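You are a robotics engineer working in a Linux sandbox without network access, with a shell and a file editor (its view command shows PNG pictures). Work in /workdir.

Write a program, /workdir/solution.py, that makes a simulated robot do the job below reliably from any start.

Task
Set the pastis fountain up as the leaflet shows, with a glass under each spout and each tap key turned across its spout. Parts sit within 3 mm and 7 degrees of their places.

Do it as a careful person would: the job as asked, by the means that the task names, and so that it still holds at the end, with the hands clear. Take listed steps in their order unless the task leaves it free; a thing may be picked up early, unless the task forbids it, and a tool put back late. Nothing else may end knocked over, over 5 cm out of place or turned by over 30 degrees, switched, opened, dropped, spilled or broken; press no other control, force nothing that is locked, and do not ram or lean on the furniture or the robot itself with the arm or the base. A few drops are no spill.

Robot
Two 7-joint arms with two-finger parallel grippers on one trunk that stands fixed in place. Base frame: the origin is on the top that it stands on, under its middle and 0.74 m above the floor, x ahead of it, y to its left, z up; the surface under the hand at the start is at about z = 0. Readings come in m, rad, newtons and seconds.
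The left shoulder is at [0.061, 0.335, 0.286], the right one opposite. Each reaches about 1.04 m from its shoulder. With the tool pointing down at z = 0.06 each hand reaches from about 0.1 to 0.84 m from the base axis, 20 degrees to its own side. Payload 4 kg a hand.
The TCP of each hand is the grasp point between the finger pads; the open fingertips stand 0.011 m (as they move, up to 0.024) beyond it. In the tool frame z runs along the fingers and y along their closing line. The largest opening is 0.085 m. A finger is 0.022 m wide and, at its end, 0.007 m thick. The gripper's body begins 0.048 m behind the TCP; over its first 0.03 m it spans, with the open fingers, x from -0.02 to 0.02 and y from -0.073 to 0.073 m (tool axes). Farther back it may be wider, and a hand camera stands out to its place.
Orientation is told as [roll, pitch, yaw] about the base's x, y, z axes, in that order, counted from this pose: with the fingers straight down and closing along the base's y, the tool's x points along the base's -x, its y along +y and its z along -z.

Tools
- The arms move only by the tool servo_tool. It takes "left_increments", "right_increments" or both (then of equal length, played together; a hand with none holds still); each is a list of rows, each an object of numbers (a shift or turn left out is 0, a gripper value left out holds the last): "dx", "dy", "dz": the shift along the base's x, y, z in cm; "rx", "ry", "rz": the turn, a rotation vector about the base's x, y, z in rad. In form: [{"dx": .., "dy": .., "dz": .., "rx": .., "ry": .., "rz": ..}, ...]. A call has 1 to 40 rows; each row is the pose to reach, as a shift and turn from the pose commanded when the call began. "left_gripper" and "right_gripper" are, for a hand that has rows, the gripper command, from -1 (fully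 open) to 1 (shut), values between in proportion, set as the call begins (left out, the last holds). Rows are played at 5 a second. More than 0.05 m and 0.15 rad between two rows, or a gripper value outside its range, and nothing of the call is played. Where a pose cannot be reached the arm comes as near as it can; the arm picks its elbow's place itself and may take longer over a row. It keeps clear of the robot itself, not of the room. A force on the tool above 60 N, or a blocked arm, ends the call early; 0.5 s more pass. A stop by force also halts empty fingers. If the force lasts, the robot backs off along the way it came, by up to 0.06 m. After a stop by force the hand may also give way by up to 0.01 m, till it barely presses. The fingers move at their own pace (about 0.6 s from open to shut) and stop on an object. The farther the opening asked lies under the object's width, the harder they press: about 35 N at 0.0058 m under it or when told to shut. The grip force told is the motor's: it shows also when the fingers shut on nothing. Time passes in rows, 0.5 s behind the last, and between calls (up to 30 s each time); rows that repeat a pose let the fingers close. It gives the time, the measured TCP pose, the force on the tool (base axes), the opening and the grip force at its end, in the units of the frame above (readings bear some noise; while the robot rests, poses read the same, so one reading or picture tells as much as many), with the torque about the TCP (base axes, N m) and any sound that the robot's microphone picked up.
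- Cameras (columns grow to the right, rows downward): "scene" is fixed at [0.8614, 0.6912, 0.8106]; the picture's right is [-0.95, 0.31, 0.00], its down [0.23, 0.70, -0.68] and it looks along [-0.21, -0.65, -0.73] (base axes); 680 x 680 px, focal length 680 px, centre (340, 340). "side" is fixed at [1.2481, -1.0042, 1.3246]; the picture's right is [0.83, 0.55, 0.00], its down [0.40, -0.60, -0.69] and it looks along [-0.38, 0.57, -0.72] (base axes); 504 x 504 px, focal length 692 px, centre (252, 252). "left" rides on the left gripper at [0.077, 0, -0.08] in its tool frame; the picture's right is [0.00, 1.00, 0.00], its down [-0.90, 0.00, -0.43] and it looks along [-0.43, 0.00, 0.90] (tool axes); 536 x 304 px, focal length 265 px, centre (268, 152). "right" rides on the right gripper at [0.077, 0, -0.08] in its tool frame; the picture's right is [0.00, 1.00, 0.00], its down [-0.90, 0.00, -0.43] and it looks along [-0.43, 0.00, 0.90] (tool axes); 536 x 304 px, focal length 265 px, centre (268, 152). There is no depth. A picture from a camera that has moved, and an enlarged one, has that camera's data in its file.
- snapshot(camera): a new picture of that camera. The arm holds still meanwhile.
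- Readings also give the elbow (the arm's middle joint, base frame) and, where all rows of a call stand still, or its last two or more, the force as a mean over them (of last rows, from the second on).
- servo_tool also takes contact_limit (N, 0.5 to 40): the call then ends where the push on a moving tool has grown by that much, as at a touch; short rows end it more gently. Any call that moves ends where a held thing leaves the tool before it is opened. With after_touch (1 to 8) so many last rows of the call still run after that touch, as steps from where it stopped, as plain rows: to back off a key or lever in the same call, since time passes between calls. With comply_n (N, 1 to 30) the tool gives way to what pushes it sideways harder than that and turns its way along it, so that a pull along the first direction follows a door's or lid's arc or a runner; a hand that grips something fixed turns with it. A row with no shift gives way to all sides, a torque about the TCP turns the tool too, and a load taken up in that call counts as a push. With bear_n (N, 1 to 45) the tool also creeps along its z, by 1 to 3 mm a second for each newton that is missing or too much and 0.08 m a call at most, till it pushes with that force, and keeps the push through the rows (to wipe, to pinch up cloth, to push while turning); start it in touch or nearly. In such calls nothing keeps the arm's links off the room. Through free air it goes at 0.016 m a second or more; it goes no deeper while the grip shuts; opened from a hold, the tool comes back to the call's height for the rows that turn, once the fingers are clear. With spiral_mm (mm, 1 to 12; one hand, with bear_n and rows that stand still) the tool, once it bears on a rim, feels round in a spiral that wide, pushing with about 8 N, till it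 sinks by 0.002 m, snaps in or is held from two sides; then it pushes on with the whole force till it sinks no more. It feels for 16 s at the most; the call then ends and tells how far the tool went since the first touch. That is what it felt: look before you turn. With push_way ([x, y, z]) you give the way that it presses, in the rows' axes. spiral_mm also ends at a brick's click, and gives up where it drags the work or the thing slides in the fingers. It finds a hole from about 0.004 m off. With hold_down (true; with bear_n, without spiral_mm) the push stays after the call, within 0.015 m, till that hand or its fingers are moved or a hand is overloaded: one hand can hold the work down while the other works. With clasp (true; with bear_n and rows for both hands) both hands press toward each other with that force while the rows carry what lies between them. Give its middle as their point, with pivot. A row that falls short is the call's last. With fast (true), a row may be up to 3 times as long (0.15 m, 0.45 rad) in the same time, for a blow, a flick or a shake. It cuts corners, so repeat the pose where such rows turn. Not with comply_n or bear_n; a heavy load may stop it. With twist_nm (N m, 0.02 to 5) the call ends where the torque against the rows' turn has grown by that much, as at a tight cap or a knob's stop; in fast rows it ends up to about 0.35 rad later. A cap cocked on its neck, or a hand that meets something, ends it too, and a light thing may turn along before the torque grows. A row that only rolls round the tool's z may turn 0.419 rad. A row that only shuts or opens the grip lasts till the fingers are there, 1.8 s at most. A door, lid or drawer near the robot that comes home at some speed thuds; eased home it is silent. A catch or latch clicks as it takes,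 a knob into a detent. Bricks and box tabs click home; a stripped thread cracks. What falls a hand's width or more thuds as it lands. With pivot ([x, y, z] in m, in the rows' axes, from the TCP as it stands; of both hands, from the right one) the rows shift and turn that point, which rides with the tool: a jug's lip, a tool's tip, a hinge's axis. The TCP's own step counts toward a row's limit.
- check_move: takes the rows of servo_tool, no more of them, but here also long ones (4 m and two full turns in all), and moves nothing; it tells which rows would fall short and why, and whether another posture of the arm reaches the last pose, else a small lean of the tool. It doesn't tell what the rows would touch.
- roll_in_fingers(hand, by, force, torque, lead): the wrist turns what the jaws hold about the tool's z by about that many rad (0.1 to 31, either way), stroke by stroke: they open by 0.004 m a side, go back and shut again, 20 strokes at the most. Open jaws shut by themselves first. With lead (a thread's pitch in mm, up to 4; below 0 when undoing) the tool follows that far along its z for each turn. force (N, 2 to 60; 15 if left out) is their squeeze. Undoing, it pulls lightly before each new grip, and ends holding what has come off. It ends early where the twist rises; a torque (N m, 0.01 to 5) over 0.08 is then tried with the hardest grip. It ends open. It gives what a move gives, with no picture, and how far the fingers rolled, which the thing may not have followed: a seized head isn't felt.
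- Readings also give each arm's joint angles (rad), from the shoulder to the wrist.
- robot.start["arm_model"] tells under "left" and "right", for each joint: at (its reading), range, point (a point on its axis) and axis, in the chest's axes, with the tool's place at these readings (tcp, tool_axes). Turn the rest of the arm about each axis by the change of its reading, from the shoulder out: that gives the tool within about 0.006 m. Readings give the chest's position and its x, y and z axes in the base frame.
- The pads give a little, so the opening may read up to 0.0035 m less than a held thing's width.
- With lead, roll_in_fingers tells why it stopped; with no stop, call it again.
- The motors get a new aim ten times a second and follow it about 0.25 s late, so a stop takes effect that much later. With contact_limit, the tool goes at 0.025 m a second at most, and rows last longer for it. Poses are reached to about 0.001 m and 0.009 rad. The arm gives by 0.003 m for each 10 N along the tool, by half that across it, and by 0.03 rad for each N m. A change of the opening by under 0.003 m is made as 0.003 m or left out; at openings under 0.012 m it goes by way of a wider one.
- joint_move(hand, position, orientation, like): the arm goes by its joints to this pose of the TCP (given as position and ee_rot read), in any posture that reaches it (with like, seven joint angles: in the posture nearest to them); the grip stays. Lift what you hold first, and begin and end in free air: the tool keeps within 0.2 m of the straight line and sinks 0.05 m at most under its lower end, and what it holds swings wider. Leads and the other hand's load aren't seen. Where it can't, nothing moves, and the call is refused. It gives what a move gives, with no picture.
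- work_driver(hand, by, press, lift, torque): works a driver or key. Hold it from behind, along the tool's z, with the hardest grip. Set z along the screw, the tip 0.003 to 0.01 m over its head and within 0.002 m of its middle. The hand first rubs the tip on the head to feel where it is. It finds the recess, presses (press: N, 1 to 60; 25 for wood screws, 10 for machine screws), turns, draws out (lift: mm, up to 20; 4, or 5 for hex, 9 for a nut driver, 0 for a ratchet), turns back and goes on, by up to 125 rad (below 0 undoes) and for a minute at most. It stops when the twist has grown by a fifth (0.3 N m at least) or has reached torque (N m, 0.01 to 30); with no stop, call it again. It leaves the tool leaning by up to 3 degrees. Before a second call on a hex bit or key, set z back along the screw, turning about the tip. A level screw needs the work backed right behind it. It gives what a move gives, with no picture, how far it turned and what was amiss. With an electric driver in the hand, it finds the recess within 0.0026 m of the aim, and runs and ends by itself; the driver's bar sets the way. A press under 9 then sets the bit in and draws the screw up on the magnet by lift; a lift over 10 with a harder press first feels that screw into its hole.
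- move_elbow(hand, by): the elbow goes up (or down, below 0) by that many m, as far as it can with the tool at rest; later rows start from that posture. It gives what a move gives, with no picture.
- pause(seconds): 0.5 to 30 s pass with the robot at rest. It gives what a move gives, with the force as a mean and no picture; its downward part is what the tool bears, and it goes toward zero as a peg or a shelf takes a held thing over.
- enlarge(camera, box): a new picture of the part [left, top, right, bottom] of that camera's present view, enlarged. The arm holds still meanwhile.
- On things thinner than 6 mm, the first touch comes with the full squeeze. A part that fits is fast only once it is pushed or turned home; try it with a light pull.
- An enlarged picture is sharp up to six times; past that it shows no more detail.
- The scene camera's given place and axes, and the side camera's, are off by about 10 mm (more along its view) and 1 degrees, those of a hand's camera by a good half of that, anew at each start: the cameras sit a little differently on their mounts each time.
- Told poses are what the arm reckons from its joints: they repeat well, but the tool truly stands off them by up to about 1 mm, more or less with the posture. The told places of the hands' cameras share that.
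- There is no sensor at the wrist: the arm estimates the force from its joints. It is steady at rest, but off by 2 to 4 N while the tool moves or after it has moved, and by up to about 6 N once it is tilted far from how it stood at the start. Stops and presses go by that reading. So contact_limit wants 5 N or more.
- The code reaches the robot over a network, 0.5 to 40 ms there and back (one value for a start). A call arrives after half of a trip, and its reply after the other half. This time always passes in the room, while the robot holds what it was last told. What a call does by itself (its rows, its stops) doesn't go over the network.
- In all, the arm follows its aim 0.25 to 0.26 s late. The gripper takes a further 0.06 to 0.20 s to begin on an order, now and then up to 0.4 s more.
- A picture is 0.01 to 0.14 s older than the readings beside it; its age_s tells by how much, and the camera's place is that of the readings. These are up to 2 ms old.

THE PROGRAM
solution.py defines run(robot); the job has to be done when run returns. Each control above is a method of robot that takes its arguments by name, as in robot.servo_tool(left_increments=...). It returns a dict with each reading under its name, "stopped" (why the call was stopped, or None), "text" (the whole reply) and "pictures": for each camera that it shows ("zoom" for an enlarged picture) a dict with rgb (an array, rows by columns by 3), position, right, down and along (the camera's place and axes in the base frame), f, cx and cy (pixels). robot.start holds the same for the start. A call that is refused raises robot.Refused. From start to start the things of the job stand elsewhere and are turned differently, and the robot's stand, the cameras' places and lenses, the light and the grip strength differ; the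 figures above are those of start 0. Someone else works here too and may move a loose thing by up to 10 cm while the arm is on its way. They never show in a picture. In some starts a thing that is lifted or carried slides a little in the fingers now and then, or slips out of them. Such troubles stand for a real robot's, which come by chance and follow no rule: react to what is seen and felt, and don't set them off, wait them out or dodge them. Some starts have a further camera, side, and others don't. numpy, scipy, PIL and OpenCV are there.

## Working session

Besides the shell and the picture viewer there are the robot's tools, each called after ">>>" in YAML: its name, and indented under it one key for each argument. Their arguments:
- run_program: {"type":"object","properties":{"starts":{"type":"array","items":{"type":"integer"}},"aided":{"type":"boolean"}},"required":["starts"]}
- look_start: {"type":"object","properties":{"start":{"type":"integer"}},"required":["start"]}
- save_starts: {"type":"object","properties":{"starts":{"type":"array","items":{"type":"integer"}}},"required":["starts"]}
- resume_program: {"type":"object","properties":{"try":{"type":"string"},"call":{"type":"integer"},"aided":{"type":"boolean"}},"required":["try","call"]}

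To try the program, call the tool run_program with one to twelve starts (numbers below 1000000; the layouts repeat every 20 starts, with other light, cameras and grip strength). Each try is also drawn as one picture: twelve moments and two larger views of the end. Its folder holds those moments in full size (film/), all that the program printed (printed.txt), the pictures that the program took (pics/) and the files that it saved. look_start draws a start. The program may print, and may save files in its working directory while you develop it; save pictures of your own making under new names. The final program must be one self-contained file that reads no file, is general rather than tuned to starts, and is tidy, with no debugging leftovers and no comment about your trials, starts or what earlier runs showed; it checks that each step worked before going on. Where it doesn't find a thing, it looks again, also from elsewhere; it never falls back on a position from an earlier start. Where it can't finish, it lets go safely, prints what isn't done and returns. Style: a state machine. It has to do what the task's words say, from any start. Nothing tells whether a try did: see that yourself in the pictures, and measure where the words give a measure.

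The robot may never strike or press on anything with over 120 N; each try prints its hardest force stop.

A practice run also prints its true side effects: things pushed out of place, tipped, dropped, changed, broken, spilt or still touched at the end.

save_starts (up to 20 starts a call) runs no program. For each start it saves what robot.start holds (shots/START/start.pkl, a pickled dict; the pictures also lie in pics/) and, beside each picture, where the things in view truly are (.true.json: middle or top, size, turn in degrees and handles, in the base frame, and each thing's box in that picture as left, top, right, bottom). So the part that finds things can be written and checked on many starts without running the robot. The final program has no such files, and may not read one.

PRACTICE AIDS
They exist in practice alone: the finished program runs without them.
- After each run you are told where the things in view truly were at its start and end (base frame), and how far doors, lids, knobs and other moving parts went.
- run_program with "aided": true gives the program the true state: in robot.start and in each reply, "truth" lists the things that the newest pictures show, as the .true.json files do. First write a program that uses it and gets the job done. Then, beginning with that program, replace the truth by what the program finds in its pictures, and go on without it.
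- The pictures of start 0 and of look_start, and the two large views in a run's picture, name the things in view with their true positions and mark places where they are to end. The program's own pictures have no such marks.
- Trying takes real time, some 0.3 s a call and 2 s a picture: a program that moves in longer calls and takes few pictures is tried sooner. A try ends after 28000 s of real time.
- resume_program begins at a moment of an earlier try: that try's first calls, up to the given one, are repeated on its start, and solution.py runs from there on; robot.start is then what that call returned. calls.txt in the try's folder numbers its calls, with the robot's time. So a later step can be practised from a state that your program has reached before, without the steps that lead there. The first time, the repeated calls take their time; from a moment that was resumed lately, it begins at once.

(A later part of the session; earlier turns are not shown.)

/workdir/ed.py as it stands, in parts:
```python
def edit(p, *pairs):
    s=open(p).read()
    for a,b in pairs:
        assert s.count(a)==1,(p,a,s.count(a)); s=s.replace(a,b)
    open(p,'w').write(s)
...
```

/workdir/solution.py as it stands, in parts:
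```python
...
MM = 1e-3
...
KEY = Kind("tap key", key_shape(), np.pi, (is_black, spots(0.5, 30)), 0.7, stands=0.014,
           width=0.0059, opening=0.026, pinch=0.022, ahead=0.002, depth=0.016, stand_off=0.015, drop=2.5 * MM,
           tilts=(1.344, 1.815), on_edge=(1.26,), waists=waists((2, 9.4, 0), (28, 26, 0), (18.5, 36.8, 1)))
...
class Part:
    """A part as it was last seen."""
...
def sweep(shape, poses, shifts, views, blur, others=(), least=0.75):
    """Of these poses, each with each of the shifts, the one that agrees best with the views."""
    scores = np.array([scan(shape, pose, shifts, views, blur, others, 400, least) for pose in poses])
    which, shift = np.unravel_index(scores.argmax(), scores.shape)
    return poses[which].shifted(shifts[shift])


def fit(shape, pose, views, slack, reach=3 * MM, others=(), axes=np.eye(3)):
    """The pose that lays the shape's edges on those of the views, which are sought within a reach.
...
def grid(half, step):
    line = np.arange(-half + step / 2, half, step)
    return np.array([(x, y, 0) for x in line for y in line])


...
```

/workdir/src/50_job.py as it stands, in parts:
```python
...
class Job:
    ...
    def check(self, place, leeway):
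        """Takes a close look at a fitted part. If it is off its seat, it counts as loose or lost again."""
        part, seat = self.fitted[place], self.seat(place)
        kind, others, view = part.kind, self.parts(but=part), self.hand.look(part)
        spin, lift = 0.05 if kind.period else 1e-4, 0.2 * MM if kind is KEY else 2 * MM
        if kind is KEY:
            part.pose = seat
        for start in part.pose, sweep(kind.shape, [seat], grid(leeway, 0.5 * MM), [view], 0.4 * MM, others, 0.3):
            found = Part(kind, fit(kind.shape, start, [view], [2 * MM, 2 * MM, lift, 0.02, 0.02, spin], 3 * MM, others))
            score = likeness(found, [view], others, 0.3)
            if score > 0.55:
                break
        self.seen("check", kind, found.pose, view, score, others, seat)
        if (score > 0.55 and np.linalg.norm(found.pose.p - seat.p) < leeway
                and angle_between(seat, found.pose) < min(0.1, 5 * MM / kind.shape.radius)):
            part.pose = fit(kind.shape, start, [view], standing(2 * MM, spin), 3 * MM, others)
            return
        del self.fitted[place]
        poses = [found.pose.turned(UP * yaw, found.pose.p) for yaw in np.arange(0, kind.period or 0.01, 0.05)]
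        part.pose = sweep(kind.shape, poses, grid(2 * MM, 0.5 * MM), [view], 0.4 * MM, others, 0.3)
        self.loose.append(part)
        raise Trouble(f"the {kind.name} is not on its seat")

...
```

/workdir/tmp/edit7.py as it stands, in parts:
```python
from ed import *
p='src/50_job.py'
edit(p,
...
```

```bash
cd /workdir && python3 - <<'E'
from ed import edit
edit('src/50_job.py',
("""        if kind is KEY:
            part.pose = seat
        for start in part.pose, sweep(kind.shape, [seat], grid(leeway, 0.5 * MM), [view], 0.4 * MM, others, 0.3):
            found = Part(kind, fit(kind.shape, start, [view], [2 * MM, 2 * MM, lift, 0.02, 0.02, spin], 3 * MM, others))
""",
"""        slack = [2 * MM, 2 * MM, lift, 0.02, 0.02, spin]
        if kind is KEY:
            part.pose = seat
        for start in part.pose, sweep(kind.shape, [seat], grid(leeway, 0.5 * MM), [view], 0.4 * MM, others, 0.3):
            found = Part(kind, fit(kind.shape, start, [view], slack, 3 * MM, others))
"""))
E
./build.sh final; awk 'length>120{print NR": "length}' solution.py; cp solution.py tmp/final_v5.py; rm -rf tmp/src_v5; cp -r src tmp/src_v5; sed -n 1,330p solution.py
```

```text
1656 solution.py
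"""Sets the pastis fountain up as its leaflet shows: stem, four glasses, crown, four tap keys turned across
their spouts, seal, globe, strainer and lid.

Each part has a simple model of its shape, whose edges are laid on the pictures of the hands' cameras. That
finds the parts on the table, tells how one sits in the fingers and where its place is, and checks it once
it is fitted. The class Job is the state machine; its usual round for one part is

    choose - approach - descend - grasp - move_on - carry - sight - line_up - insert - release - verify.

A step that goes wrong leads to recover. A part that has fallen or been moved is looked for again (hunt).
One that lies on its side is stood up by passing it from hand to hand (hand_over); one that leans is lifted,
set down upright and taken anew (let_hang, put_back). One that is in the hand's way is set aside (put_back).
"""

import copy
from dataclasses import dataclass, replace

import cv2
import numpy as np
from scipy import ndimage
from scipy.optimize import least_squares
from scipy.spatial import ConvexHull, KDTree
from scipy.spatial.transform import Rotation

MM = 1e-3
UP = np.array([0.0, 0.0, 1.0])
TOOL_DOWN = np.diag([-1.0, 1.0, -1.0])


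# ---------------------------------------------------------------- geometry

def unit(v):
    return v / (np.linalg.norm(v, axis=-1, keepdims=True) + 1e-12)


def turn(vector):
    return Rotation.from_rotvec(vector).as_matrix()


def turn_z(angle):
    return turn(UP * angle)


def turn_between(start, end):
    return Rotation.from_matrix(end @ start.T).as_rotvec()


def wrap(angle, period):
    return (angle + period / 2) % period - period / 2


class Pose:
    """A rigid placement: origin p, and axes in the columns of R."""

    def __init__(self, p=(0, 0, 0), R=None):
        self.p = np.array(p, float)
        self.R = np.eye(3) if R is None else np.array(R, float)

    def __matmul__(self, other):
        return Pose(self.apply(other.p), self.R @ other.R)

    def apply(self, points):
        return np.asarray(points) @ self.R.T + self.p

    def local(self, points):
        return (np.asarray(points) - self.p) @ self.R

    def inverse(self):
        return Pose(-self.p @ self.R, self.R.T)

    def shifted(self, by):
        return Pose(self.p + by, self.R)

    def turned(self, vector, about):
        return Pose(about + turn(vector) @ (self.p - about), turn(vector) @ self.R)

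    def raised(self, height):
        return self.shifted(UP * height)

    def backed(self, length):
        return self.shifted(-self.R[:, 2] * length)

    @property
    def yaw(self):
        return np.arctan2(-self.R[0, 1], self.R[1, 1])

    @property
    def tilt(self):
        return np.arccos(np.clip(self.R[2, 2], -1, 1))

    @property
    def lean(self):
        """The shortest turn from upright to this pose."""
        return unit(np.cross(UP, self.R[:, 2])) * self.tilt

    def stood_up(self):
        return self.turned(-self.lean, self.p)


def upright(p, yaw=0.0):
    return Pose(p, turn_z(yaw))


def blend(start, end, share):
    return Pose(start.p + share * (end.p - start.p), turn(share * turn_between(start.R, end.R)) @ start.R)


def angle_between(a, b):
    return np.linalg.norm(turn_between(a.R, b.R))


def most_like(pose, poses):
    """Of these poses, the one that is turned least from a pose."""
    return min(poses, key=lambda other: angle_between(other, pose))


def apart(a, b):
    """The distance between two poses, seen from above."""
    return np.linalg.norm((a.p - b.p)[:2])


# ---------------------------------------------------------------- shapes

def spread(counts):
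    """Cuts each piece into that many bits; gives each bit's piece, and its middle (0 to 1) along the piece."""
    piece = np.repeat(np.arange(len(counts)), counts)
    return piece, np.concatenate([(np.arange(n) + 0.5) / max(n, 1) for n in counts])


class Turned:
    """A body of revolution. The profile is (radius, height) in mm, counter-clockwise;
    a third entry marks a circle that shows as an edge also where it is no outline."""

    CELL = 0.25 * MM

    def __init__(self, profile, pose=None, clear=False, spacing=2.0):
        self.pose, self.clear = pose or Pose(), clear
        self.profile = np.array([q[:2] for q in profile], float) * MM
        self.crease = np.array([len(q) > 2 for q in profile])
        self.step = np.roll(self.profile, -1, 0) - self.profile
        self.normals = unit(np.c_[self.step[:, 1], -self.step[:, 0]])
        self.circle, share = spread(4 * np.ceil(self.profile[:, 0] * np.pi / 2 / (spacing * MM)).astype(int))
        self.outward = np.c_[np.cos(2 * np.pi * share), np.sin(2 * np.pi * share)]
        walls = (self.normals[:, 0] > 1e-6) * np.linalg.norm(self.step, axis=1)
        self.wall, self.share = spread(np.ceil(walls / (spacing * MM)).astype(int))
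        radius, height = self.profile[self.circle].T
        self.rims = np.c_[self.outward * radius[:, None], height]
        self.corners = self.pose.apply(self.rims)
        self.low = np.array([0.0, self.profile[:, 1].min()]) - 4 * self.CELL
        cells = (self.profile - self.low) / self.CELL
        cells[self.profile[:, 0] == 0, 0] = -4
        mask = np.zeros(np.ceil(cells.max(0))[::-1].astype(int) + 4, np.uint8)
        cv2.fillPoly(mask, [np.round((cells - 0.5) * 16).astype(np.int32)], 1, shift=4)
        self.mask = ndimage.distance_transform_edt(mask) > 2.1

    def inside(self, points):
        q = self.pose.local(points)
        col = (np.hypot(q[..., 0], q[..., 1]) - self.low[0]) / self.CELL
        row = (q[..., 2] - self.low[1]) / self.CELL
        return self.mask[np.clip(row, 0, self.mask.shape[0] - 1).astype(int),
                         np.clip(col, 0, self.mask.shape[1] - 1).astype(int)]

    def edges(self, eye):
        """Points and tangents along the circles and outlines that are edges, seen from the eye."""
        eye = self.pose.local(eye)
        sight = np.c_[self.outward @ eye[:2], np.full(len(self.rims), eye[2])] - self.profile[self.circle]
        before, after = ((sight * self.normals[i]).sum(1) > 0 for i in (self.circle - 1, self.circle))
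        from_above = eye[2] > 0.5 * np.hypot(*eye[:2])
        shown = (before != after) | (self.crease[self.circle] & (before | (self.clear and from_above)))
        if self.clear and not from_above:  # seen edge-on, the circles of a glass would outweigh its outline
            shown &= np.arange(len(shown)) % 3 == 0
        points, tangents = [self.rims[shown]], [self.outward[shown] @ [[0, 1, 0], [-1, 0, 0]]]
        start, step, normal = self.profile[self.wall], self.step[self.wall], self.normals[self.wall]
        cosine = (start[:, 0] - normal[:, 1] * (eye[2] - start[:, 1]) / normal[:, 0]) / (np.hypot(*eye[:2]) + 1e-9)
        shown = np.abs(cosine) < 1
        spot, step = (start + self.share[:, None] * step)[shown], step[shown]
        for side in (-1, 1):
            angle = np.arctan2(eye[1], eye[0]) + side * np.arccos(cosine[shown])
            outward = np.c_[np.cos(angle), np.sin(angle)]
            points.append(np.c_[outward * spot[:, :1], spot[:, 1]])
            tangents.append(unit(np.c_[outward * step[:, :1], step[:, 1]]))
        return self.pose.apply(np.vstack(points)), np.vstack(tangents) @ self.pose.R.T


class Block:
    """A convex body from its corners in mm."""

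    clear = False

    def __init__(self, corners, creases=True, spacing=1.5):
        self.corners, self.creases = np.array(corners, float) * MM, creases
        hull = ConvexHull(self.corners)
        self.planes = hull.equations
        points, tangents, faces = [], [], []
        for i, simplex in enumerate(hull.simplices):
            for k, j in enumerate(hull.neighbors[i]):
                if j > i and self.planes[i, :3] @ self.planes[j, :3] < 0.999:
                    a, b = self.corners[np.delete(simplex, k)]
                    count = int(np.linalg.norm(b - a) / (spacing * MM))
                    for n in range(count):
                        points.append(a + (b - a) * (n + 1) / (count + 1))
                        tangents.append(unit(b - a))
                        faces.append((i, j))
        self.points, self.tangents, self.faces = np.array(points), np.array(tangents), np.array(faces)

    def inside(self, points):
        return (points @ self.planes[:, :3].T + self.planes[:, 3]).max(-1) < -0.3 * MM

    def edges(self, eye):
        facing = (self.planes[:, :3] @ eye + self.planes[:, 3] > 0)[self.faces].sum(1)
        shown = (facing == 1) | (self.creases & (facing == 2))
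        return self.points[shown], self.tangents[shown]


def box(xs, ys, zs):
    return [(x, y, z) for x in xs for y in ys for z in zs]


class Shape:
    """A part made of bodies; its origin is the middle of its underside."""

    def __init__(self, *bodies):
        self.bodies = bodies
        self.corners = np.vstack([body.corners for body in bodies])
        self.middle = (self.corners.min(0) + self.corners.max(0)) / 2
        self.height = self.corners[:, 2].max()
        self.radius = np.linalg.norm(self.corners[:, :2], axis=1).max()
        self.core = np.linalg.norm(bodies[0].corners[:, :2], axis=1).max()
        self.opaque = [body for body in bodies if not body.clear]
        self.bounds = np.array([(body.corners.min(0), body.corners.max(0)) for body in self.opaque])
        self.warp = np.eye(3)

    def squashed(self, way, share):
        """The shape as it looks when it is pressed along a way to that share of its width."""
        shape = copy.copy(self)
        shape.warp = np.eye(3) - (1 - share) * np.outer(way, way)
        return shape

    def hides(self, points, eye):
        """Which of the points lie behind the opaque bodies, seen from the eye."""
        hidden = np.zeros(len(points), bool)
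        if not self.opaque:
            return hidden
        way = unit(eye - points)
        walls = (self.bounds[:, :, None] - points) / (way + 1e-12)
        enters = np.maximum(walls.min(1).max(-1), 0.5 * MM)
        leaves = np.minimum(walls.max(1).min(-1), np.linalg.norm(eye - points, axis=1))
        for body, enter, leave in zip(self.opaque, enters, leaves):
            hit = np.flatnonzero((leave > enter) & ~hidden)
            if len(hit):
                steps = np.linspace(0, 1, int(np.clip((leave - enter)[hit].max() / (0.6 * MM), 4, 150)))
                along = enter[hit, None] + (leave - enter)[hit, None] * steps
                hidden[hit] = body.inside(points[hit, None] + along[..., None] * way[hit, None]).any(1)
        return hidden

    def seen_from(self, eye, most=2000):
        """Points and tangents along the edges that show from the eye."""
        eye = np.linalg.solve(self.warp, eye)
        points, tangents = (np.vstack(column) for column in zip(*(body.edges(eye) for body in self.bodies)))
        pick = np.linspace(0, len(points) - 1, min(most, len(points))).astype(int)
        pick = pick[~self.hides(points[pick], eye)]
        return points[pick] @ self.warp, tangents[pick] @ self.warp


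# ---------------------------------------------------------------- the fountain's parts

TABLE, BOARD, MARBLE = 0.0, 12 * MM, 16 * MM
QUARTER = np.pi / 2
DIAGONALS = [turn_z(QUARTER * (k + 0.5)) for k in range(4)]


def rod(start, end, radius):
    along = unit(end - start)
    across = unit(np.cross(along, [0.3, 0.7, 0.1]))
    length = np.linalg.norm(end - start)
    return Turned([(0, 0), (radius, 0), (radius, length), (0, length)],
                  Pose(start * MM, np.c_[across, np.cross(along, across), along]))


def foot_shape():
    ring = [(20.4, 16, 1), (23.9, 16, 1), (23.9, 20.6), (21.4, 20.6)]
    return Shape(Turned([(0, 0), (114, 0), (114, 13.4), (112.4, 16), (0, 16)], spacing=4),
                 Turned([(0, 16), (27.9, 16, 1), (26.8, 19.5), (0, 19.5)]),
                 Block(box((-5.5, 5.5), (-5.5, 5.5), (19.5, 42.3))),
                 *(Turned(ring, Pose(R[:, 0] * 80 * MM)) for R in DIAGONALS))


def stem_shape():
    return Shape(Turned([(0, 0), (22, 0, 1), (22, 3.4), (14.1, 24.7), (7.9, 30.2), (12, 39.2), (12.9, 40.2),
                         (12, 41.2), (12, 55), (12.9, 56), (12, 57), (7.1, 76.6), (14, 85.6), (14, 88.7, 1),
                         (0, 88.7)]),
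                 Block(box((-5.4, 5.4), (-5.4, 5.4), (88.7, 102)), spacing=1.0))


def glass_shape():
    return Shape(Turned([(0, 0), (18.4, 0), (19.1, 1.5), (19, 10), (21.8, 33.7, 1), (21.95, 35.1, 1),
                         (25.9, 74, 1), (24, 74, 1), (16.85, 11.8, 1), (0, 11.8)], clear=True))


def crown_shape():
    bodies = [Turned([(0, 0), (16.6, 0), (19, 3.3), (19, 15.2), (21, 22.2), (21, 25, 1), (9, 25), (9, 42),
                      (7, 46, 1), (0, 46)])]
    tap = [(0, 6), (8.95, 6), (8.95, 24, 1), (6.6, 24, 1), (5, 21), (5, 8), (0, 8)]
    for out in (R[:, 0] for R in DIAGONALS):
        bodies += [Turned(tap, Pose(out * 60 * MM)),
                   rod(out * 17 + UP * 14, out * 53 + UP * 14, 3.7),
                   rod(out * 67 + UP * 14, out * 75.7 + UP * 13, 2.9),
                   rod(out * 77.9 + UP * 11.5, out * 80.1 + UP * 5, 2.9)]
    return Shape(*bodies)


def key_shape():
    wing = [(5, 2.9, 18.6), (13, 2.9, 28.5), (11.8, 2.9, 34.6), (10.6, 2.2, 36.9)]
    return Shape(Turned([(0, 0), (3.4, 0), (4.7, 2.6), (4.7, 16), (7.9, 16), (7.9, 17.7), (0, 19.5)], spacing=1.1),
                 Block([q for x, y, z in wing for q in box((-x, x), (-y, y), (z,))], creases=False, spacing=1.0))


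def seal_shape():
    return Shape(Turned([(9.95, 0, 1), (21, 0, 1), (21, 5, 1), (9.95, 5, 1)]))


def globe_shape():
    slopes = np.linspace(-np.arccos(22.5 / 54.9), np.arccos(28 / 54.9), 17)
    belly = list(zip(54.9 * np.cos(slopes), 56.5 + 44.5 * np.sin(slopes)))
    return Shape(Turned([(9.55, 0), (22.5, 0), (22.5, 16, 1), (9.55, 16, 1)]),
                 Turned([(0, 16), *belly, (28, 110, 1), (25, 110, 1), (25, 95), (0, 95)], clear=True))


def strainer_shape():
    return Shape(Turned([(0, 0), (21, 0), (24.35, 5.5), (24.35, 28), (28.5, 28), (28.5, 30), (27, 30), (27, 41, 1),
```

```bash
cd /workdir && sed -n 330,800p solution.py
```

```text
    return Shape(Turned([(0, 0), (21, 0), (24.35, 5.5), (24.35, 28), (28.5, 28), (28.5, 30), (27, 30), (27, 41, 1),
                         (25, 41, 1), (25, 30), (22.4, 30), (22.4, 3.3), (0, 3.3)]))


def lid_shape():
    return Shape(Turned([(0, 0), (22.3, 0), (24.15, 3.1), (24.15, 8), (29, 8), (29, 9), (20.2, 16), (4, 19.3),
                         (4, 23.2), (7.9, 24.2), (7.9, 32.5), (5.9, 35), (0, 35)]))


def is_brass(r, g, b):
    return b < 0.6 * g < 0.6 * r


def is_black(r, g, b):
    return max(r, g, b) < 90


def is_red(r, g, b):
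    return r > 1.5 * max(g, b)


def is_steel(r, g, b):
    return b > 0.45 * r and b > 0.58 * g


def spots(radius, height):
    return np.array([turn_z(k * QUARTER / 2) @ [radius, 0, height] for k in range(8)]) * MM


def waists(*sizes):
    """Grips on a lying part, from their place on its axis and their width in mm, and their turn in quarters.
    Each comes both ways round. Only the first leaves the part's top free for the other hand."""
    return tuple((z * MM, width * MM, (quarters + flip) * QUARTER) for z, width, quarters in sizes for flip in (0, 2))


@dataclass(eq=False)
class Kind:
    """A kind of part: how it looks, and how it is gripped and fitted. Lengths are in m."""

    name: str
    shape: Shape
    period: float = 0.0     # the turn after which it looks the same; 0 if it is round
    colour: tuple = ()      # a test of red, green and blue, and the spots where it holds
    plain: float = 0.7      # how well its edges agree with a picture of it, as a rule
    stands: float = BOARD   # the height of its underside where it is laid out
    width: float = 0.0      # across the fingers
    give: float = 0.0       # how far it may squash between them
    opening: float = 0.0    # of the fingers before and after the grip
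    pinch: float = 0.0      # height of the fingertips over its underside
    ahead: float = 0.0      # how far it is held toward the hand's camera, so that more of it shows
    depth: float = 0.0      # how far it sinks from the mouth of its place to its seat
    play: float = 0.6 * MM  # how far it may be off its line as it enters
    stand_off: float = 0.0  # how far aside it is held so that its place shows
    drop: float = 0.0       # how far over its seat it is let go
    shy: float = 0.011      # how much higher the fingertips are, at most, if they come at a slant to it
    tilts: tuple = ()       # about its x, at which it may come to rest after a fall, in rad
    on_edge: tuple = ()     # the like about its y, if it is not round
    waists: tuple = ()      # where it can be gripped when it lies


FOOT = Kind("foot", foot_shape(), QUARTER, plain=0.85, stands=TABLE)
STEM = Kind("stem", stem_shape(), QUARTER, (is_brass, spots(6, 60)), 0.7,
            width=0.0121, opening=0.030, pinch=0.091, depth=0.0225, play=0.45 * MM, stand_off=0.035,
            tilts=(0.15, 1.665), waists=waists((48, 25.8, 0), (87, 28, 0), (8, 44, 0)))
GLASS = Kind("glass", glass_shape(), 0, (), 0.6,
             width=0.0515, opening=0.070, pinch=0.057, depth=0.005, play=0.8 * MM, stand_off=0.045,
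             tilts=(0.15, 1.477), waists=waists((20, 43, 0), (60, 51, 0)))
CROWN = Kind("crown", crown_shape(), QUARTER, (is_brass, spots(14, 22)), 0.65,
             width=0.0415, opening=0.060, pinch=0.009, depth=0.0137, play=0.45 * MM, stand_off=0.035)
KEY = Kind("tap key", key_shape(), np.pi, (is_black, spots(0.5, 30)), 0.7, stands=0.014,
           width=0.0059, opening=0.026, pinch=0.022, ahead=0.002, depth=0.016, stand_off=0.015, drop=2.5 * MM,
           tilts=(1.344, 1.815), on_edge=(1.26,), waists=waists((2, 9.4, 0), (28, 26, 0), (18.5, 36.8, 1)))
SEAL = Kind("seal", seal_shape(), 0, (is_red, spots(15.5, 4)), 0.85, stands=0.022,
            width=0.0408, give=0.005, opening=0.058, pinch=-0.002, depth=0.021, stand_off=0.035, drop=2.5 * MM,
            tilts=(0.3, 0.55))
GLOBE = Kind("globe", globe_shape(), 0, (), 0.65,
             width=0.0573, opening=0.075, pinch=0.097, depth=0.016, stand_off=0.080,
             tilts=(0.15, 0.66, 0.94, 1.22))
STRAINER = Kind("strainer", strainer_shape(), 0, (is_steel, spots(12, 25)), 0.8,
                width=0.0573, opening=0.072, pinch=0.0315, depth=0.028, stand_off=0.050,
                shy=-0.004, tilts=(0.2, 1.025, 1.39))
LID = Kind("lid", lid_shape(), 0, (is_brass, spots(21, 13)), 0.75,
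           width=0.0161, opening=0.035, pinch=0.022, depth=0.008, stand_off=0.050, drop=0.3 * MM,
           tilts=(0.25, 2.3), waists=waists((8.5, 58, 0)))
LOOSE_KINDS = (STEM, GLASS, CROWN, KEY, SEAL, GLOBE, STRAINER, LID)


@dataclass(eq=False)
class Place:
    """Where a part belongs: on which earlier place, and how it sits in that part's frame."""

    kind: Kind
    base: "Place"
    seat: Pose

    @property
    def on_foot(self):
        return self.base.on_foot @ self.seat if self.base else self.seat


def leaflet():
    """The places in the order of the leaflet's steps."""
    foot = Place(FOOT, None, Pose())
    stem = Place(STEM, foot, Pose(UP * 19.7 * MM))
    glasses = [Place(GLASS, foot, Pose(R @ [80 * MM, 0, 16 * MM])) for R in DIAGONALS]
    crown = Place(CROWN, stem, Pose(UP * 88.3 * MM))
    keys = [Place(KEY, crown, Pose(R @ [60 * MM, 0, 8 * MM], R @ turn_z(QUARTER))) for R in DIAGONALS]
    seal = Place(SEAL, crown, Pose(UP * 25 * MM))
    globe = Place(GLOBE, crown, Pose(UP * 30 * MM))
    strainer = Place(STRAINER, globe, Pose(UP * 82 * MM))
    lid = Place(LID, strainer, Pose(UP * 33 * MM))
    return [foot, stem, *glasses, crown, *keys, seal, globe, strainer, lid]


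@dataclass(eq=False)
class Part:
    """A part as it was last seen."""

    kind: Kind
    pose: Pose
    waist: tuple = ()       # where it is to be gripped if it lies
    tries: int = 0          # how often the fingers have come for it since they last held it

    @property
    def corners(self):
        return self.pose.apply(self.kind.shape.corners)

    @property
    def middle(self):
        return self.pose.apply(self.kind.shape.middle)

    @property
    def bottom(self):
        return np.array([*self.middle[:2], self.corners[:, 2].min()])

    @property
    def heading(self):
        """The way that its top points, seen from above."""
        return np.arctan2(self.pose.R[1, 2], self.pose.R[0, 2])

    @property
    def lies(self):
        return bool(self.kind.waists) and self.pose.tilt > 1.1

    @property
    def leans(self):
        """Whether it is a round part that rests at a slant."""
        return not self.kind.period and not self.lies and self.pose.tilt > 0.25

    @property
    def width(self):
        return self.waist[1] if self.waist and self.lies else self.kind.width

    @property
    def opening(self):
        return max(self.kind.opening, self.width + 0.014)

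    def overlaps(self, other):
        """Whether the two would fill the same room."""
        mine, theirs = self.kind.shape, other.kind.shape
        if np.linalg.norm((self.middle - other.middle)[:2]) < 0.6 * (mine.core + theirs.core):
            return self.corners[:, 2].min() < other.pose.apply(theirs.bodies[0].corners)[:, 2].max() - 3 * MM
        return False


# ---------------------------------------------------------------- seeing

class View:
    """A picture, the place of its camera, and the pixels that the hand's own load and fingers cover."""

    def __init__(self, picture, mount=None):
        axes = np.c_[picture["right"], picture["down"], picture["along"]]
        self.told = Pose(picture["position"], Rotation.from_matrix(axes).as_matrix())
        self.mount = mount or Pose()
        self.focal, self.centre = picture["f"], np.array([picture["cx"], picture["cy"]])
        self.image = cv2.GaussianBlur(picture["rgb"].astype(np.float32), (0, 0), 0.6)
        self.free = np.zeros(self.image.shape[:2], np.uint8)
        self.free[3:-3, 3:-3] = 1
        self.grains = {}

    @property
    def pose(self):
        return self.told @ self.mount

    def project(self, points):
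        q = self.pose.local(points)
        return self.centre + self.focal * q[..., :2] / np.maximum(q[..., 2:], 0.005)

    def scale(self, point):
        """Pixels for each m, at that point."""
        return self.focal / max(self.pose.local(point)[2], 0.02)

    def covered(self, outlines, margin=0.5 * MM):
        """The same view, less the pixels behind each of these sets of points."""
        view = copy.copy(self)
        view.free = self.free.copy()
        for points in outlines:
            hull = cv2.convexHull(np.round(self.project(points)).astype(np.int32))
            cv2.fillConvexPoly(view.free, hull, 0)
            cv2.polylines(view.free, [hull], True, 0, max(3, round(2 * margin * self.scale(points.mean(0)))))
        return view

    def cells(self, pixels):
        rows, cols = self.free.shape
        return np.clip(pixels[..., 1], 0, rows - 1).astype(int), np.clip(pixels[..., 0], 0, cols - 1).astype(int)

    def shows(self, points):
        return self.free[self.cells(self.project(points))] > 0

    def normals(self, points, tangents):
        along = unit(self.project(points + tangents * 1e-4) - self.project(points))
        return np.c_[-along[:, 1], along[:, 0]]

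    def edges_of(self, shape, pose, others=()):
        """The edge points of a shape that should show in this view, and their normals in the picture."""
        eye = self.pose.p
        points, tangents = shape.seen_from(pose.local(eye))
        points, tangents = pose.apply(points), tangents @ pose.R.T
        keep = self.shows(points)
        for other in others:
            keep[keep] = ~other.kind.shape.hides(other.pose.local(points[keep]), other.pose.local(eye))
        return points[keep], self.normals(points[keep], tangents[keep])

    def grain(self, blur):
        """For each pixel a complex number: its angle is twice that of the edge there, its size (0 to 1)
        tells how plain that edge is."""
        blur = round(float(np.clip(blur, 0.7, 6.0)), 1)
        if blur not in self.grains:
            gx, gy = (cv2.Sobel(self.image, cv2.CV_32F, dx, 1 - dx, scale=1 / 8) for dx in (1, 0))
            xx, yy, xy = (cv2.GaussianBlur(g.sum(-1), (0, 0), blur) for g in (gx * gx, gy * gy, gx * gy))
            self.grains[blur] = (xx - yy + 2j * xy) / (xx + yy + 3 * np.percentile(xx + yy, 30) + 4)
        return self.grains[blur]

    def edge_offsets(self, points, normals, window):
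        """How many pixels along its normal the picture's edge lies from each point, and a weight for each."""
        steps = np.arange(-window - 1.5, window + 1.51, 0.5)
        sideways = np.array([-1.5, 0, 1.5])[:, None] * (normals[:, None, None, ::-1] * [1, -1])
        probes = self.project(points)[:, None, None] + steps[:, None, None] * normals[:, None, None] + sideways
        probes = (probes - 0.5).astype(np.float32).reshape(len(points), -1, 2)
        strips = cv2.remap(self.image, probes, None, cv2.INTER_LINEAR, borderMode=cv2.BORDER_REPLICATE)
        strips = strips.reshape(len(points), len(steps), 3, 3).mean(2)
        slope = np.linalg.norm(strips[:, 2:] - strips[:, :-2], axis=-1)
        before, here, after, steps = slope[:, :-2], slope[:, 1:-1], slope[:, 2:], steps[2:-2]
        merit = here * ((here >= before) & (here > after)) * np.exp(-0.5 * (steps / (0.6 * window)) ** 2)
        best = np.arange(len(points)), merit.argmax(1)
        a, b, c = before[best], here[best], after[best]
        offsets = steps[best[1]] + 0.25 * (a - c) / np.minimum(a - 2 * b + c, -1e-6)
        return np.where(merit[best] > 2, offsets, 0), np.where(merit[best] > 2, b / (b + 12), 0)


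def scan(shape, pose, shifts, views, blur, others=(), samples=160, least=0.75):
    """For each shift of the pose: how well (-1 to 1) the shape's edges run along edges in the views.
    It counts against a pose if less than the least share of its edges shows."""
    total, count = np.zeros(len(shifts)), np.zeros(len(shifts))
    for view in views:
        eye = view.pose.p
        points, tangents = shape.seen_from(pose.local(eye), samples)
        points, tangents = pose.apply(points), tangents @ pose.R.T
        open_to_view = np.ones(len(points), bool)
        for other in others:
            open_to_view &= ~other.kind.shape.hides(other.pose.local(points), other.pose.local(eye))
        across = np.conj(view.normals(points, tangents) @ [1, 1j]) ** 2
        cells = view.cells(view.project(points + shifts[:, None]))
        seen = view.free[cells] * open_to_view
        grain = view.grain(blur * view.scale(pose.apply(shape.middle)))
        total += ((grain[cells] * across).real * seen).mean(1)
        count += seen.mean(1)
    return total / np.maximum(count, least * len(views))


def agreement(shape, pose, views, others=(), least=0.75):
    return scan(shape, pose, np.zeros((1, 3)), views, 0.0, others, 800, least)[0]


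def sweep(shape, poses, shifts, views, blur, others=(), least=0.75):
    """Of these poses, each with each of the shifts, the one that agrees best with the views."""
    scores = np.array([scan(shape, pose, shifts, views, blur, others, 400, least) for pose in poses])
    which, shift = np.unravel_index(scores.argmax(), scores.shape)
    return poses[which].shifted(shifts[shift])


def fit(shape, pose, views, slack, reach=3 * MM, others=(), axes=np.eye(3)):
    """The pose that lays the shape's edges on those of the views, which are sought within a reach.
    slack is the likely error of the given pose: three shifts along the axes and three turns about them."""
    prior, frame = pose, np.kron(np.eye(2), axes)
    stiffness = frame @ np.diag(np.asarray(slack, float) ** -2) @ frame.T
    for window in reach * np.array([1, 0.7, 0.4, 0.25, 0.15]):
        rows, gaps, weights, widths = [], [], [], []
        for view in views:
            points, normals = view.edges_of(shape, pose, others)
            if len(points):
                pixels = max(2.0, window * view.scale(pose.apply(shape.middle)))
                offsets, strengths = view.edge_offsets(points, normals, pixels)
                q = view.pose.local(points)
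                push = view.focal / q[:, 2:] * np.c_[normals, -(normals * q[:, :2]).sum(1) / q[:, 2]] @ view.pose.R.T
                rows.append(np.c_[push, np.cross(points - pose.p, push)])
                gaps.append(offsets)
                weights.append(strengths)
                widths.append(np.full(len(points), pixels / 4))
        if not rows:
            break
        rows, gaps, weights, widths = (np.concatenate(column) for column in (rows, gaps, weights, widths))
        drift = np.r_[pose.p - prior.p, turn_between(prior.R, pose.R)]
        step = np.zeros(6)
        for _ in range(10):
            trust = 0.2 * weights / (1 + ((rows @ step - gaps) / widths) ** 2)
            step = np.linalg.solve(rows.T @ (trust[:, None] * rows) + stiffness,
                                   rows.T @ (trust * gaps) - stiffness @ drift)
        pose = Pose(pose.p + step[:3], turn(step[3:]) @ pose.R)
    return pose


def solve_mount(views, poses):
    """The mount that makes the poses of the foot in these views one upright pose on the table;
    that pose; and how far the worst view is still off it."""
    seen = [view.pose.inverse() @ pose for view, pose in zip(views, poses)]

    def unpack(x):
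        return Pose(x[:3], turn(x[3:6])), upright([x[6], x[7], TABLE], x[8])

    def misfit(x):
        mount, foot = unpack(x)
        errors = [x[:3] / (6 * MM), x[3:6] / 0.012]
        for view, relative in zip(views, seen):
            pose = view.told @ mount @ relative
            errors += [(pose.p - foot.p) / (0.4 * MM), turn_between(foot.R, pose.R) / 0.002]
        return np.concatenate(errors)

    first = np.r_[np.zeros(6), poses[0].p[:2], poses[0].yaw]
    mount, foot = unpack(least_squares(misfit, first, x_scale=MM, loss="soft_l1", f_scale=2).x)
    return mount, foot, max(apart(view.told @ mount @ relative, foot) for view, relative in zip(views, seen))


def grid(half, step):
    line = np.arange(-half + step / 2, half, step)
    return np.array([(x, y, 0) for x in line for y in line])


def standing(shift, yaw=0.2, height=0.1 * MM):
    """The slack of a part that stands upright."""
    return np.array([shift, shift, height, 1e-4, 1e-4, yaw])


def has_colour(part, views):
    """Whether the part has its colour in most of the views that show it."""
    if not part.kind.colour:
        return True
    test, points = part.kind.colour[0], part.pose.apply(part.kind.colour[1])
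    votes = [test(*np.median(view.image[view.cells(view.project(points[shown]))], axis=0))
             for view in views for shown in [view.shows(points)] if shown.any()]
    return 2 * sum(votes) >= len(votes)


def likeness(part, views, others=(), least=0.75):
    """How well the views agree with a part: about 1 where it is, and under a half where it is not."""
    return agreement(part.kind.shape, part.pose, views, others, least) / part.kind.plain


def refine(part, views, others=(), least=0.75):
    """The exact pose of a part that rests on something, from a pose that is some mm off."""
    kind, shape = part.kind, part.kind.shape
    turns = kind.period or part.lies
    yaws = np.arange(-3, 4) * 1.5 * MM / shape.radius if turns else [0.0]
    poses = [part.pose.turned(UP * yaw, part.middle) for yaw in yaws]
    pose = sweep(shape, poses, grid(8 * MM, 0.5 * MM), views, 0.4 * MM, others, least)
    if kind is STEM:
        poses = [pose.turned(pose.R[:, 2] * yaw, pose.p) for yaw in np.arange(0, QUARTER, 0.05)]
        pose = sweep(Shape(shape.bodies[1]), poses, np.zeros((1, 3)), views, 0.0)
    return fit(shape, pose, views, standing(2 * MM, 0.05 if turns else 1e-4), 1.5 * MM, others)


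def held_key_poses(pose, view, tool, lifted):
    """The poses that agree with the near end of a held key's wing, where brass gives way to black.
    Little else of the key shows. Once lifted, it may have slid down the pads and pitched."""
    wing = (pose.apply(KEY.shape.bodies[1].corners) - view.pose.p) @ tool.R
    x, _, z = wing[np.argmax(wing[:, 0] / wing[:, 2])]
    gaps, found = np.arange(12, -16, -0.08) * MM, []
    for aside in wing[:, 1].mean() + np.linspace(-1.5, 1.5, 7) * MM:
        line = view.pose.p + (np.outer(gaps, [1, 0, 0]) + [x, aside, z]) @ tool.R.T
        colours = ndimage.gaussian_filter1d(view.image[view.cells(view.project(line))], 2, axis=0)
        change = np.linalg.norm(np.gradient(np.sqrt(colours), axis=0), axis=1)
        brass = np.flatnonzero(0.8 * colours[:, 0] - colours[:, 2] > 18).max(initial=0)
        found.append(gaps[np.argmax(change * (np.abs(gaps - gaps[brass]) < 0.5 * MM))])
    gap = np.median(found)
    if not lifted or gap < 0:
        return [pose.shifted(tool.R[:, 0] * gap)]
    down = -gap * z / (x + gap)
    slid, pitches = pose.shifted(tool.R[:, 2] * down), np.linspace(-1, 1, 11) * min(0.07, 0.02 * down / MM)
    return [slid.turned(tool.R[:, 1] * pitch, slid.apply(UP * 30 * MM)) for pitch in pitches]


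def refine_held(part, view, tool, lifted):
    """The likeness and the pose of a part that may have slid and turned between the fingers of a tool."""
    kind = part.kind

    def best_of(poses, shifts, blur, slack):
        pose = sweep(kind.shape, poses, np.array(shifts) * MM @ tool.R.T, [view], blur, (), 0.3)
        slack = [*np.multiply(slack, MM), 0.02, 0.02, 0.02 if kind.period else 1e-4]
        pose = fit(kind.shape, pose, [view], slack, 2 * MM, (), tool.R)
        return likeness(Part(kind, pose), [view], (), 0.3), pose

    if kind is KEY:
        shifts = box([0], np.arange(-1.5, 1.6, 0.25) if lifted else [0], [0])
        slack = (0.2, 1 if lifted else 0.02, 0.1)
        return best_of(held_key_poses(part.pose, view, tool, lifted), shifts, 0.3 * MM, slack)
    slides = box(np.arange(-10, 10, 0.7), (-1, 0, 1), np.arange(-5, 9, 0.7) if lifted else [0])
    score, pose = best_of([part.pose], slides, 0.5 * MM, (2, 1, 2 if lifted else 0.3))
    if lifted and score < 1:
        angles = np.linspace(-0.09, 0.09, 7)
        turns = box([0], angles, angles) if kind is CROWN else box(angles, angles, [0])
        poses = [part.pose.turned(tool.R @ vector, part.pose.apply(UP * kind.pinch)) for vector in turns]
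        score, pose = max((score, pose), best_of(poses, slides[::2], 0.7 * MM, (2, 1, 2)), key=lambda find: find[0])
    return score, pose


def refine_fallen(part, views, others):
    """The pose of a part that may lean or lie on anything, from views of two sides."""
    kind, shape, steps = part.kind, part.kind.shape, np.arange(-7, 8) * MM
    guesses = [sweep(shape, [part.pose], np.array(box(steps, steps, steps)), views, 0.8 * MM, others)]
    angles, steps = np.arange(-2, 3) * 3 * MM / max(shape.radius, shape.height / 2), steps[3:12:2]
    for _ in range(3):
        pose, turns = guesses[-1], box(angles, angles, angles if kind.period else [0])
        poses = [pose.turned(pose.R @ vector, pose.apply(shape.middle)) for vector in turns]
        guesses.append(sweep(shape, poses, np.array(box(steps, steps, steps)), views, 0.8 * MM, others))
    finds = []
    for pose in guesses[0], guesses[-1]:
        for reach in (4 * MM, 2 * MM):
            pose = fit(shape, pose, views, [4 * MM] * 3 + [0.1] * 3, reach, others)
        surface = min((TABLE, BOARD, MARBLE, kind.stands), key=lambda height: abs(height - pose.p[2]))
        if pose.tilt < 0.05 and abs(pose.p[2] - surface) < 2 * MM:
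            pose = upright([*pose.apply(shape.middle)[:2], surface], pose.yaw)
        finds.append(Part(kind, refine(Part(kind, pose), views, others)))
    return max(finds, key=lambda find: likeness(find, views, others) - 0.2 * find.pose.tilt).pose


def resting_poses(kind, fallen, step):
    """The poses in which a part may be found, with its middle over the origin."""
    shape, poses = kind.shape, []
    falls = [(tilt, 0, 0) for tilt in kind.tilts] + [(0, tilt, 0) for tilt in kind.on_edge]
    for vector in [(0, 0, 0)] + falls * fallen:
        tilt, pose = sum(vector), Pose(R=turn(vector))
        pose.p -= [*pose.apply(shape.middle)[:2], pose.apply(shape.corners)[:, 2].min()]
        lever = max(shape.radius if kind.period else 0, np.sin(tilt) * shape.height / 2, MM)
        yaws = np.arange(0, 2 * np.pi if tilt else kind.period or 0.1, np.clip(2.5 * step / lever, 0.1, 0.4))
        heights = {TABLE, BOARD, MARBLE, BOARD if tilt else kind.stands} if fallen else {kind.stands}
        poses += [upright(UP * height, yaw) @ pose for height in heights for yaw in yaws]
    return poses


def search(kind, views, centre, half, others=(), most=6, least=0.75, fallen=False):
    """The likeliest parts of a kind in a square about a point, as (likeness, part), the best first."""
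    tile = min(half, 0.04)
    step = min(max(2.5 * MM, kind.shape.radius / 25), tile / 4)
    poses, shifts, peaks = resting_poses(kind, fallen, step), grid(tile, step), []
    side = round(np.sqrt(len(shifts)))
    for middle in grid(tile * np.ceil(half / tile), 2 * tile) + [*centre[:2], 0]:
        near = [view for view in views if view.shows(middle + grid(1.5 * tile, tile)).any()]
        if near:
            scores = np.array([scan(kind.shape, pose.shifted(middle), shifts, near, 0.6 * step, least=least)
                               for pose in poses])
            best = scores.max(0)
            for i in np.flatnonzero(best == ndimage.maximum_filter(best.reshape(side, side), 7).ravel()):
                peaks.append((best[i], Part(kind, poses[scores[:, i].argmax()].shifted(middle + shifts[i]))))
    parts = []
    for _, part in sorted(peaks, key=lambda peak: -peak[0])[:40 * most]:
        if (len(parts) < most and all(np.linalg.norm(part.middle - other.middle) > 6 * MM for other in parts)
                and has_colour(part, views) and not any(part.overlaps(other) for other in others)):
            parts.append(part)
    slack = [5 * MM] * 3 + [0.1, 0.1, 0.2] if fallen else standing(0.01, 0.3 if kind.period else 1e-4)
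    for part in parts:
        part.pose = fit(kind.shape, part.pose, views, slack, others=others)
```

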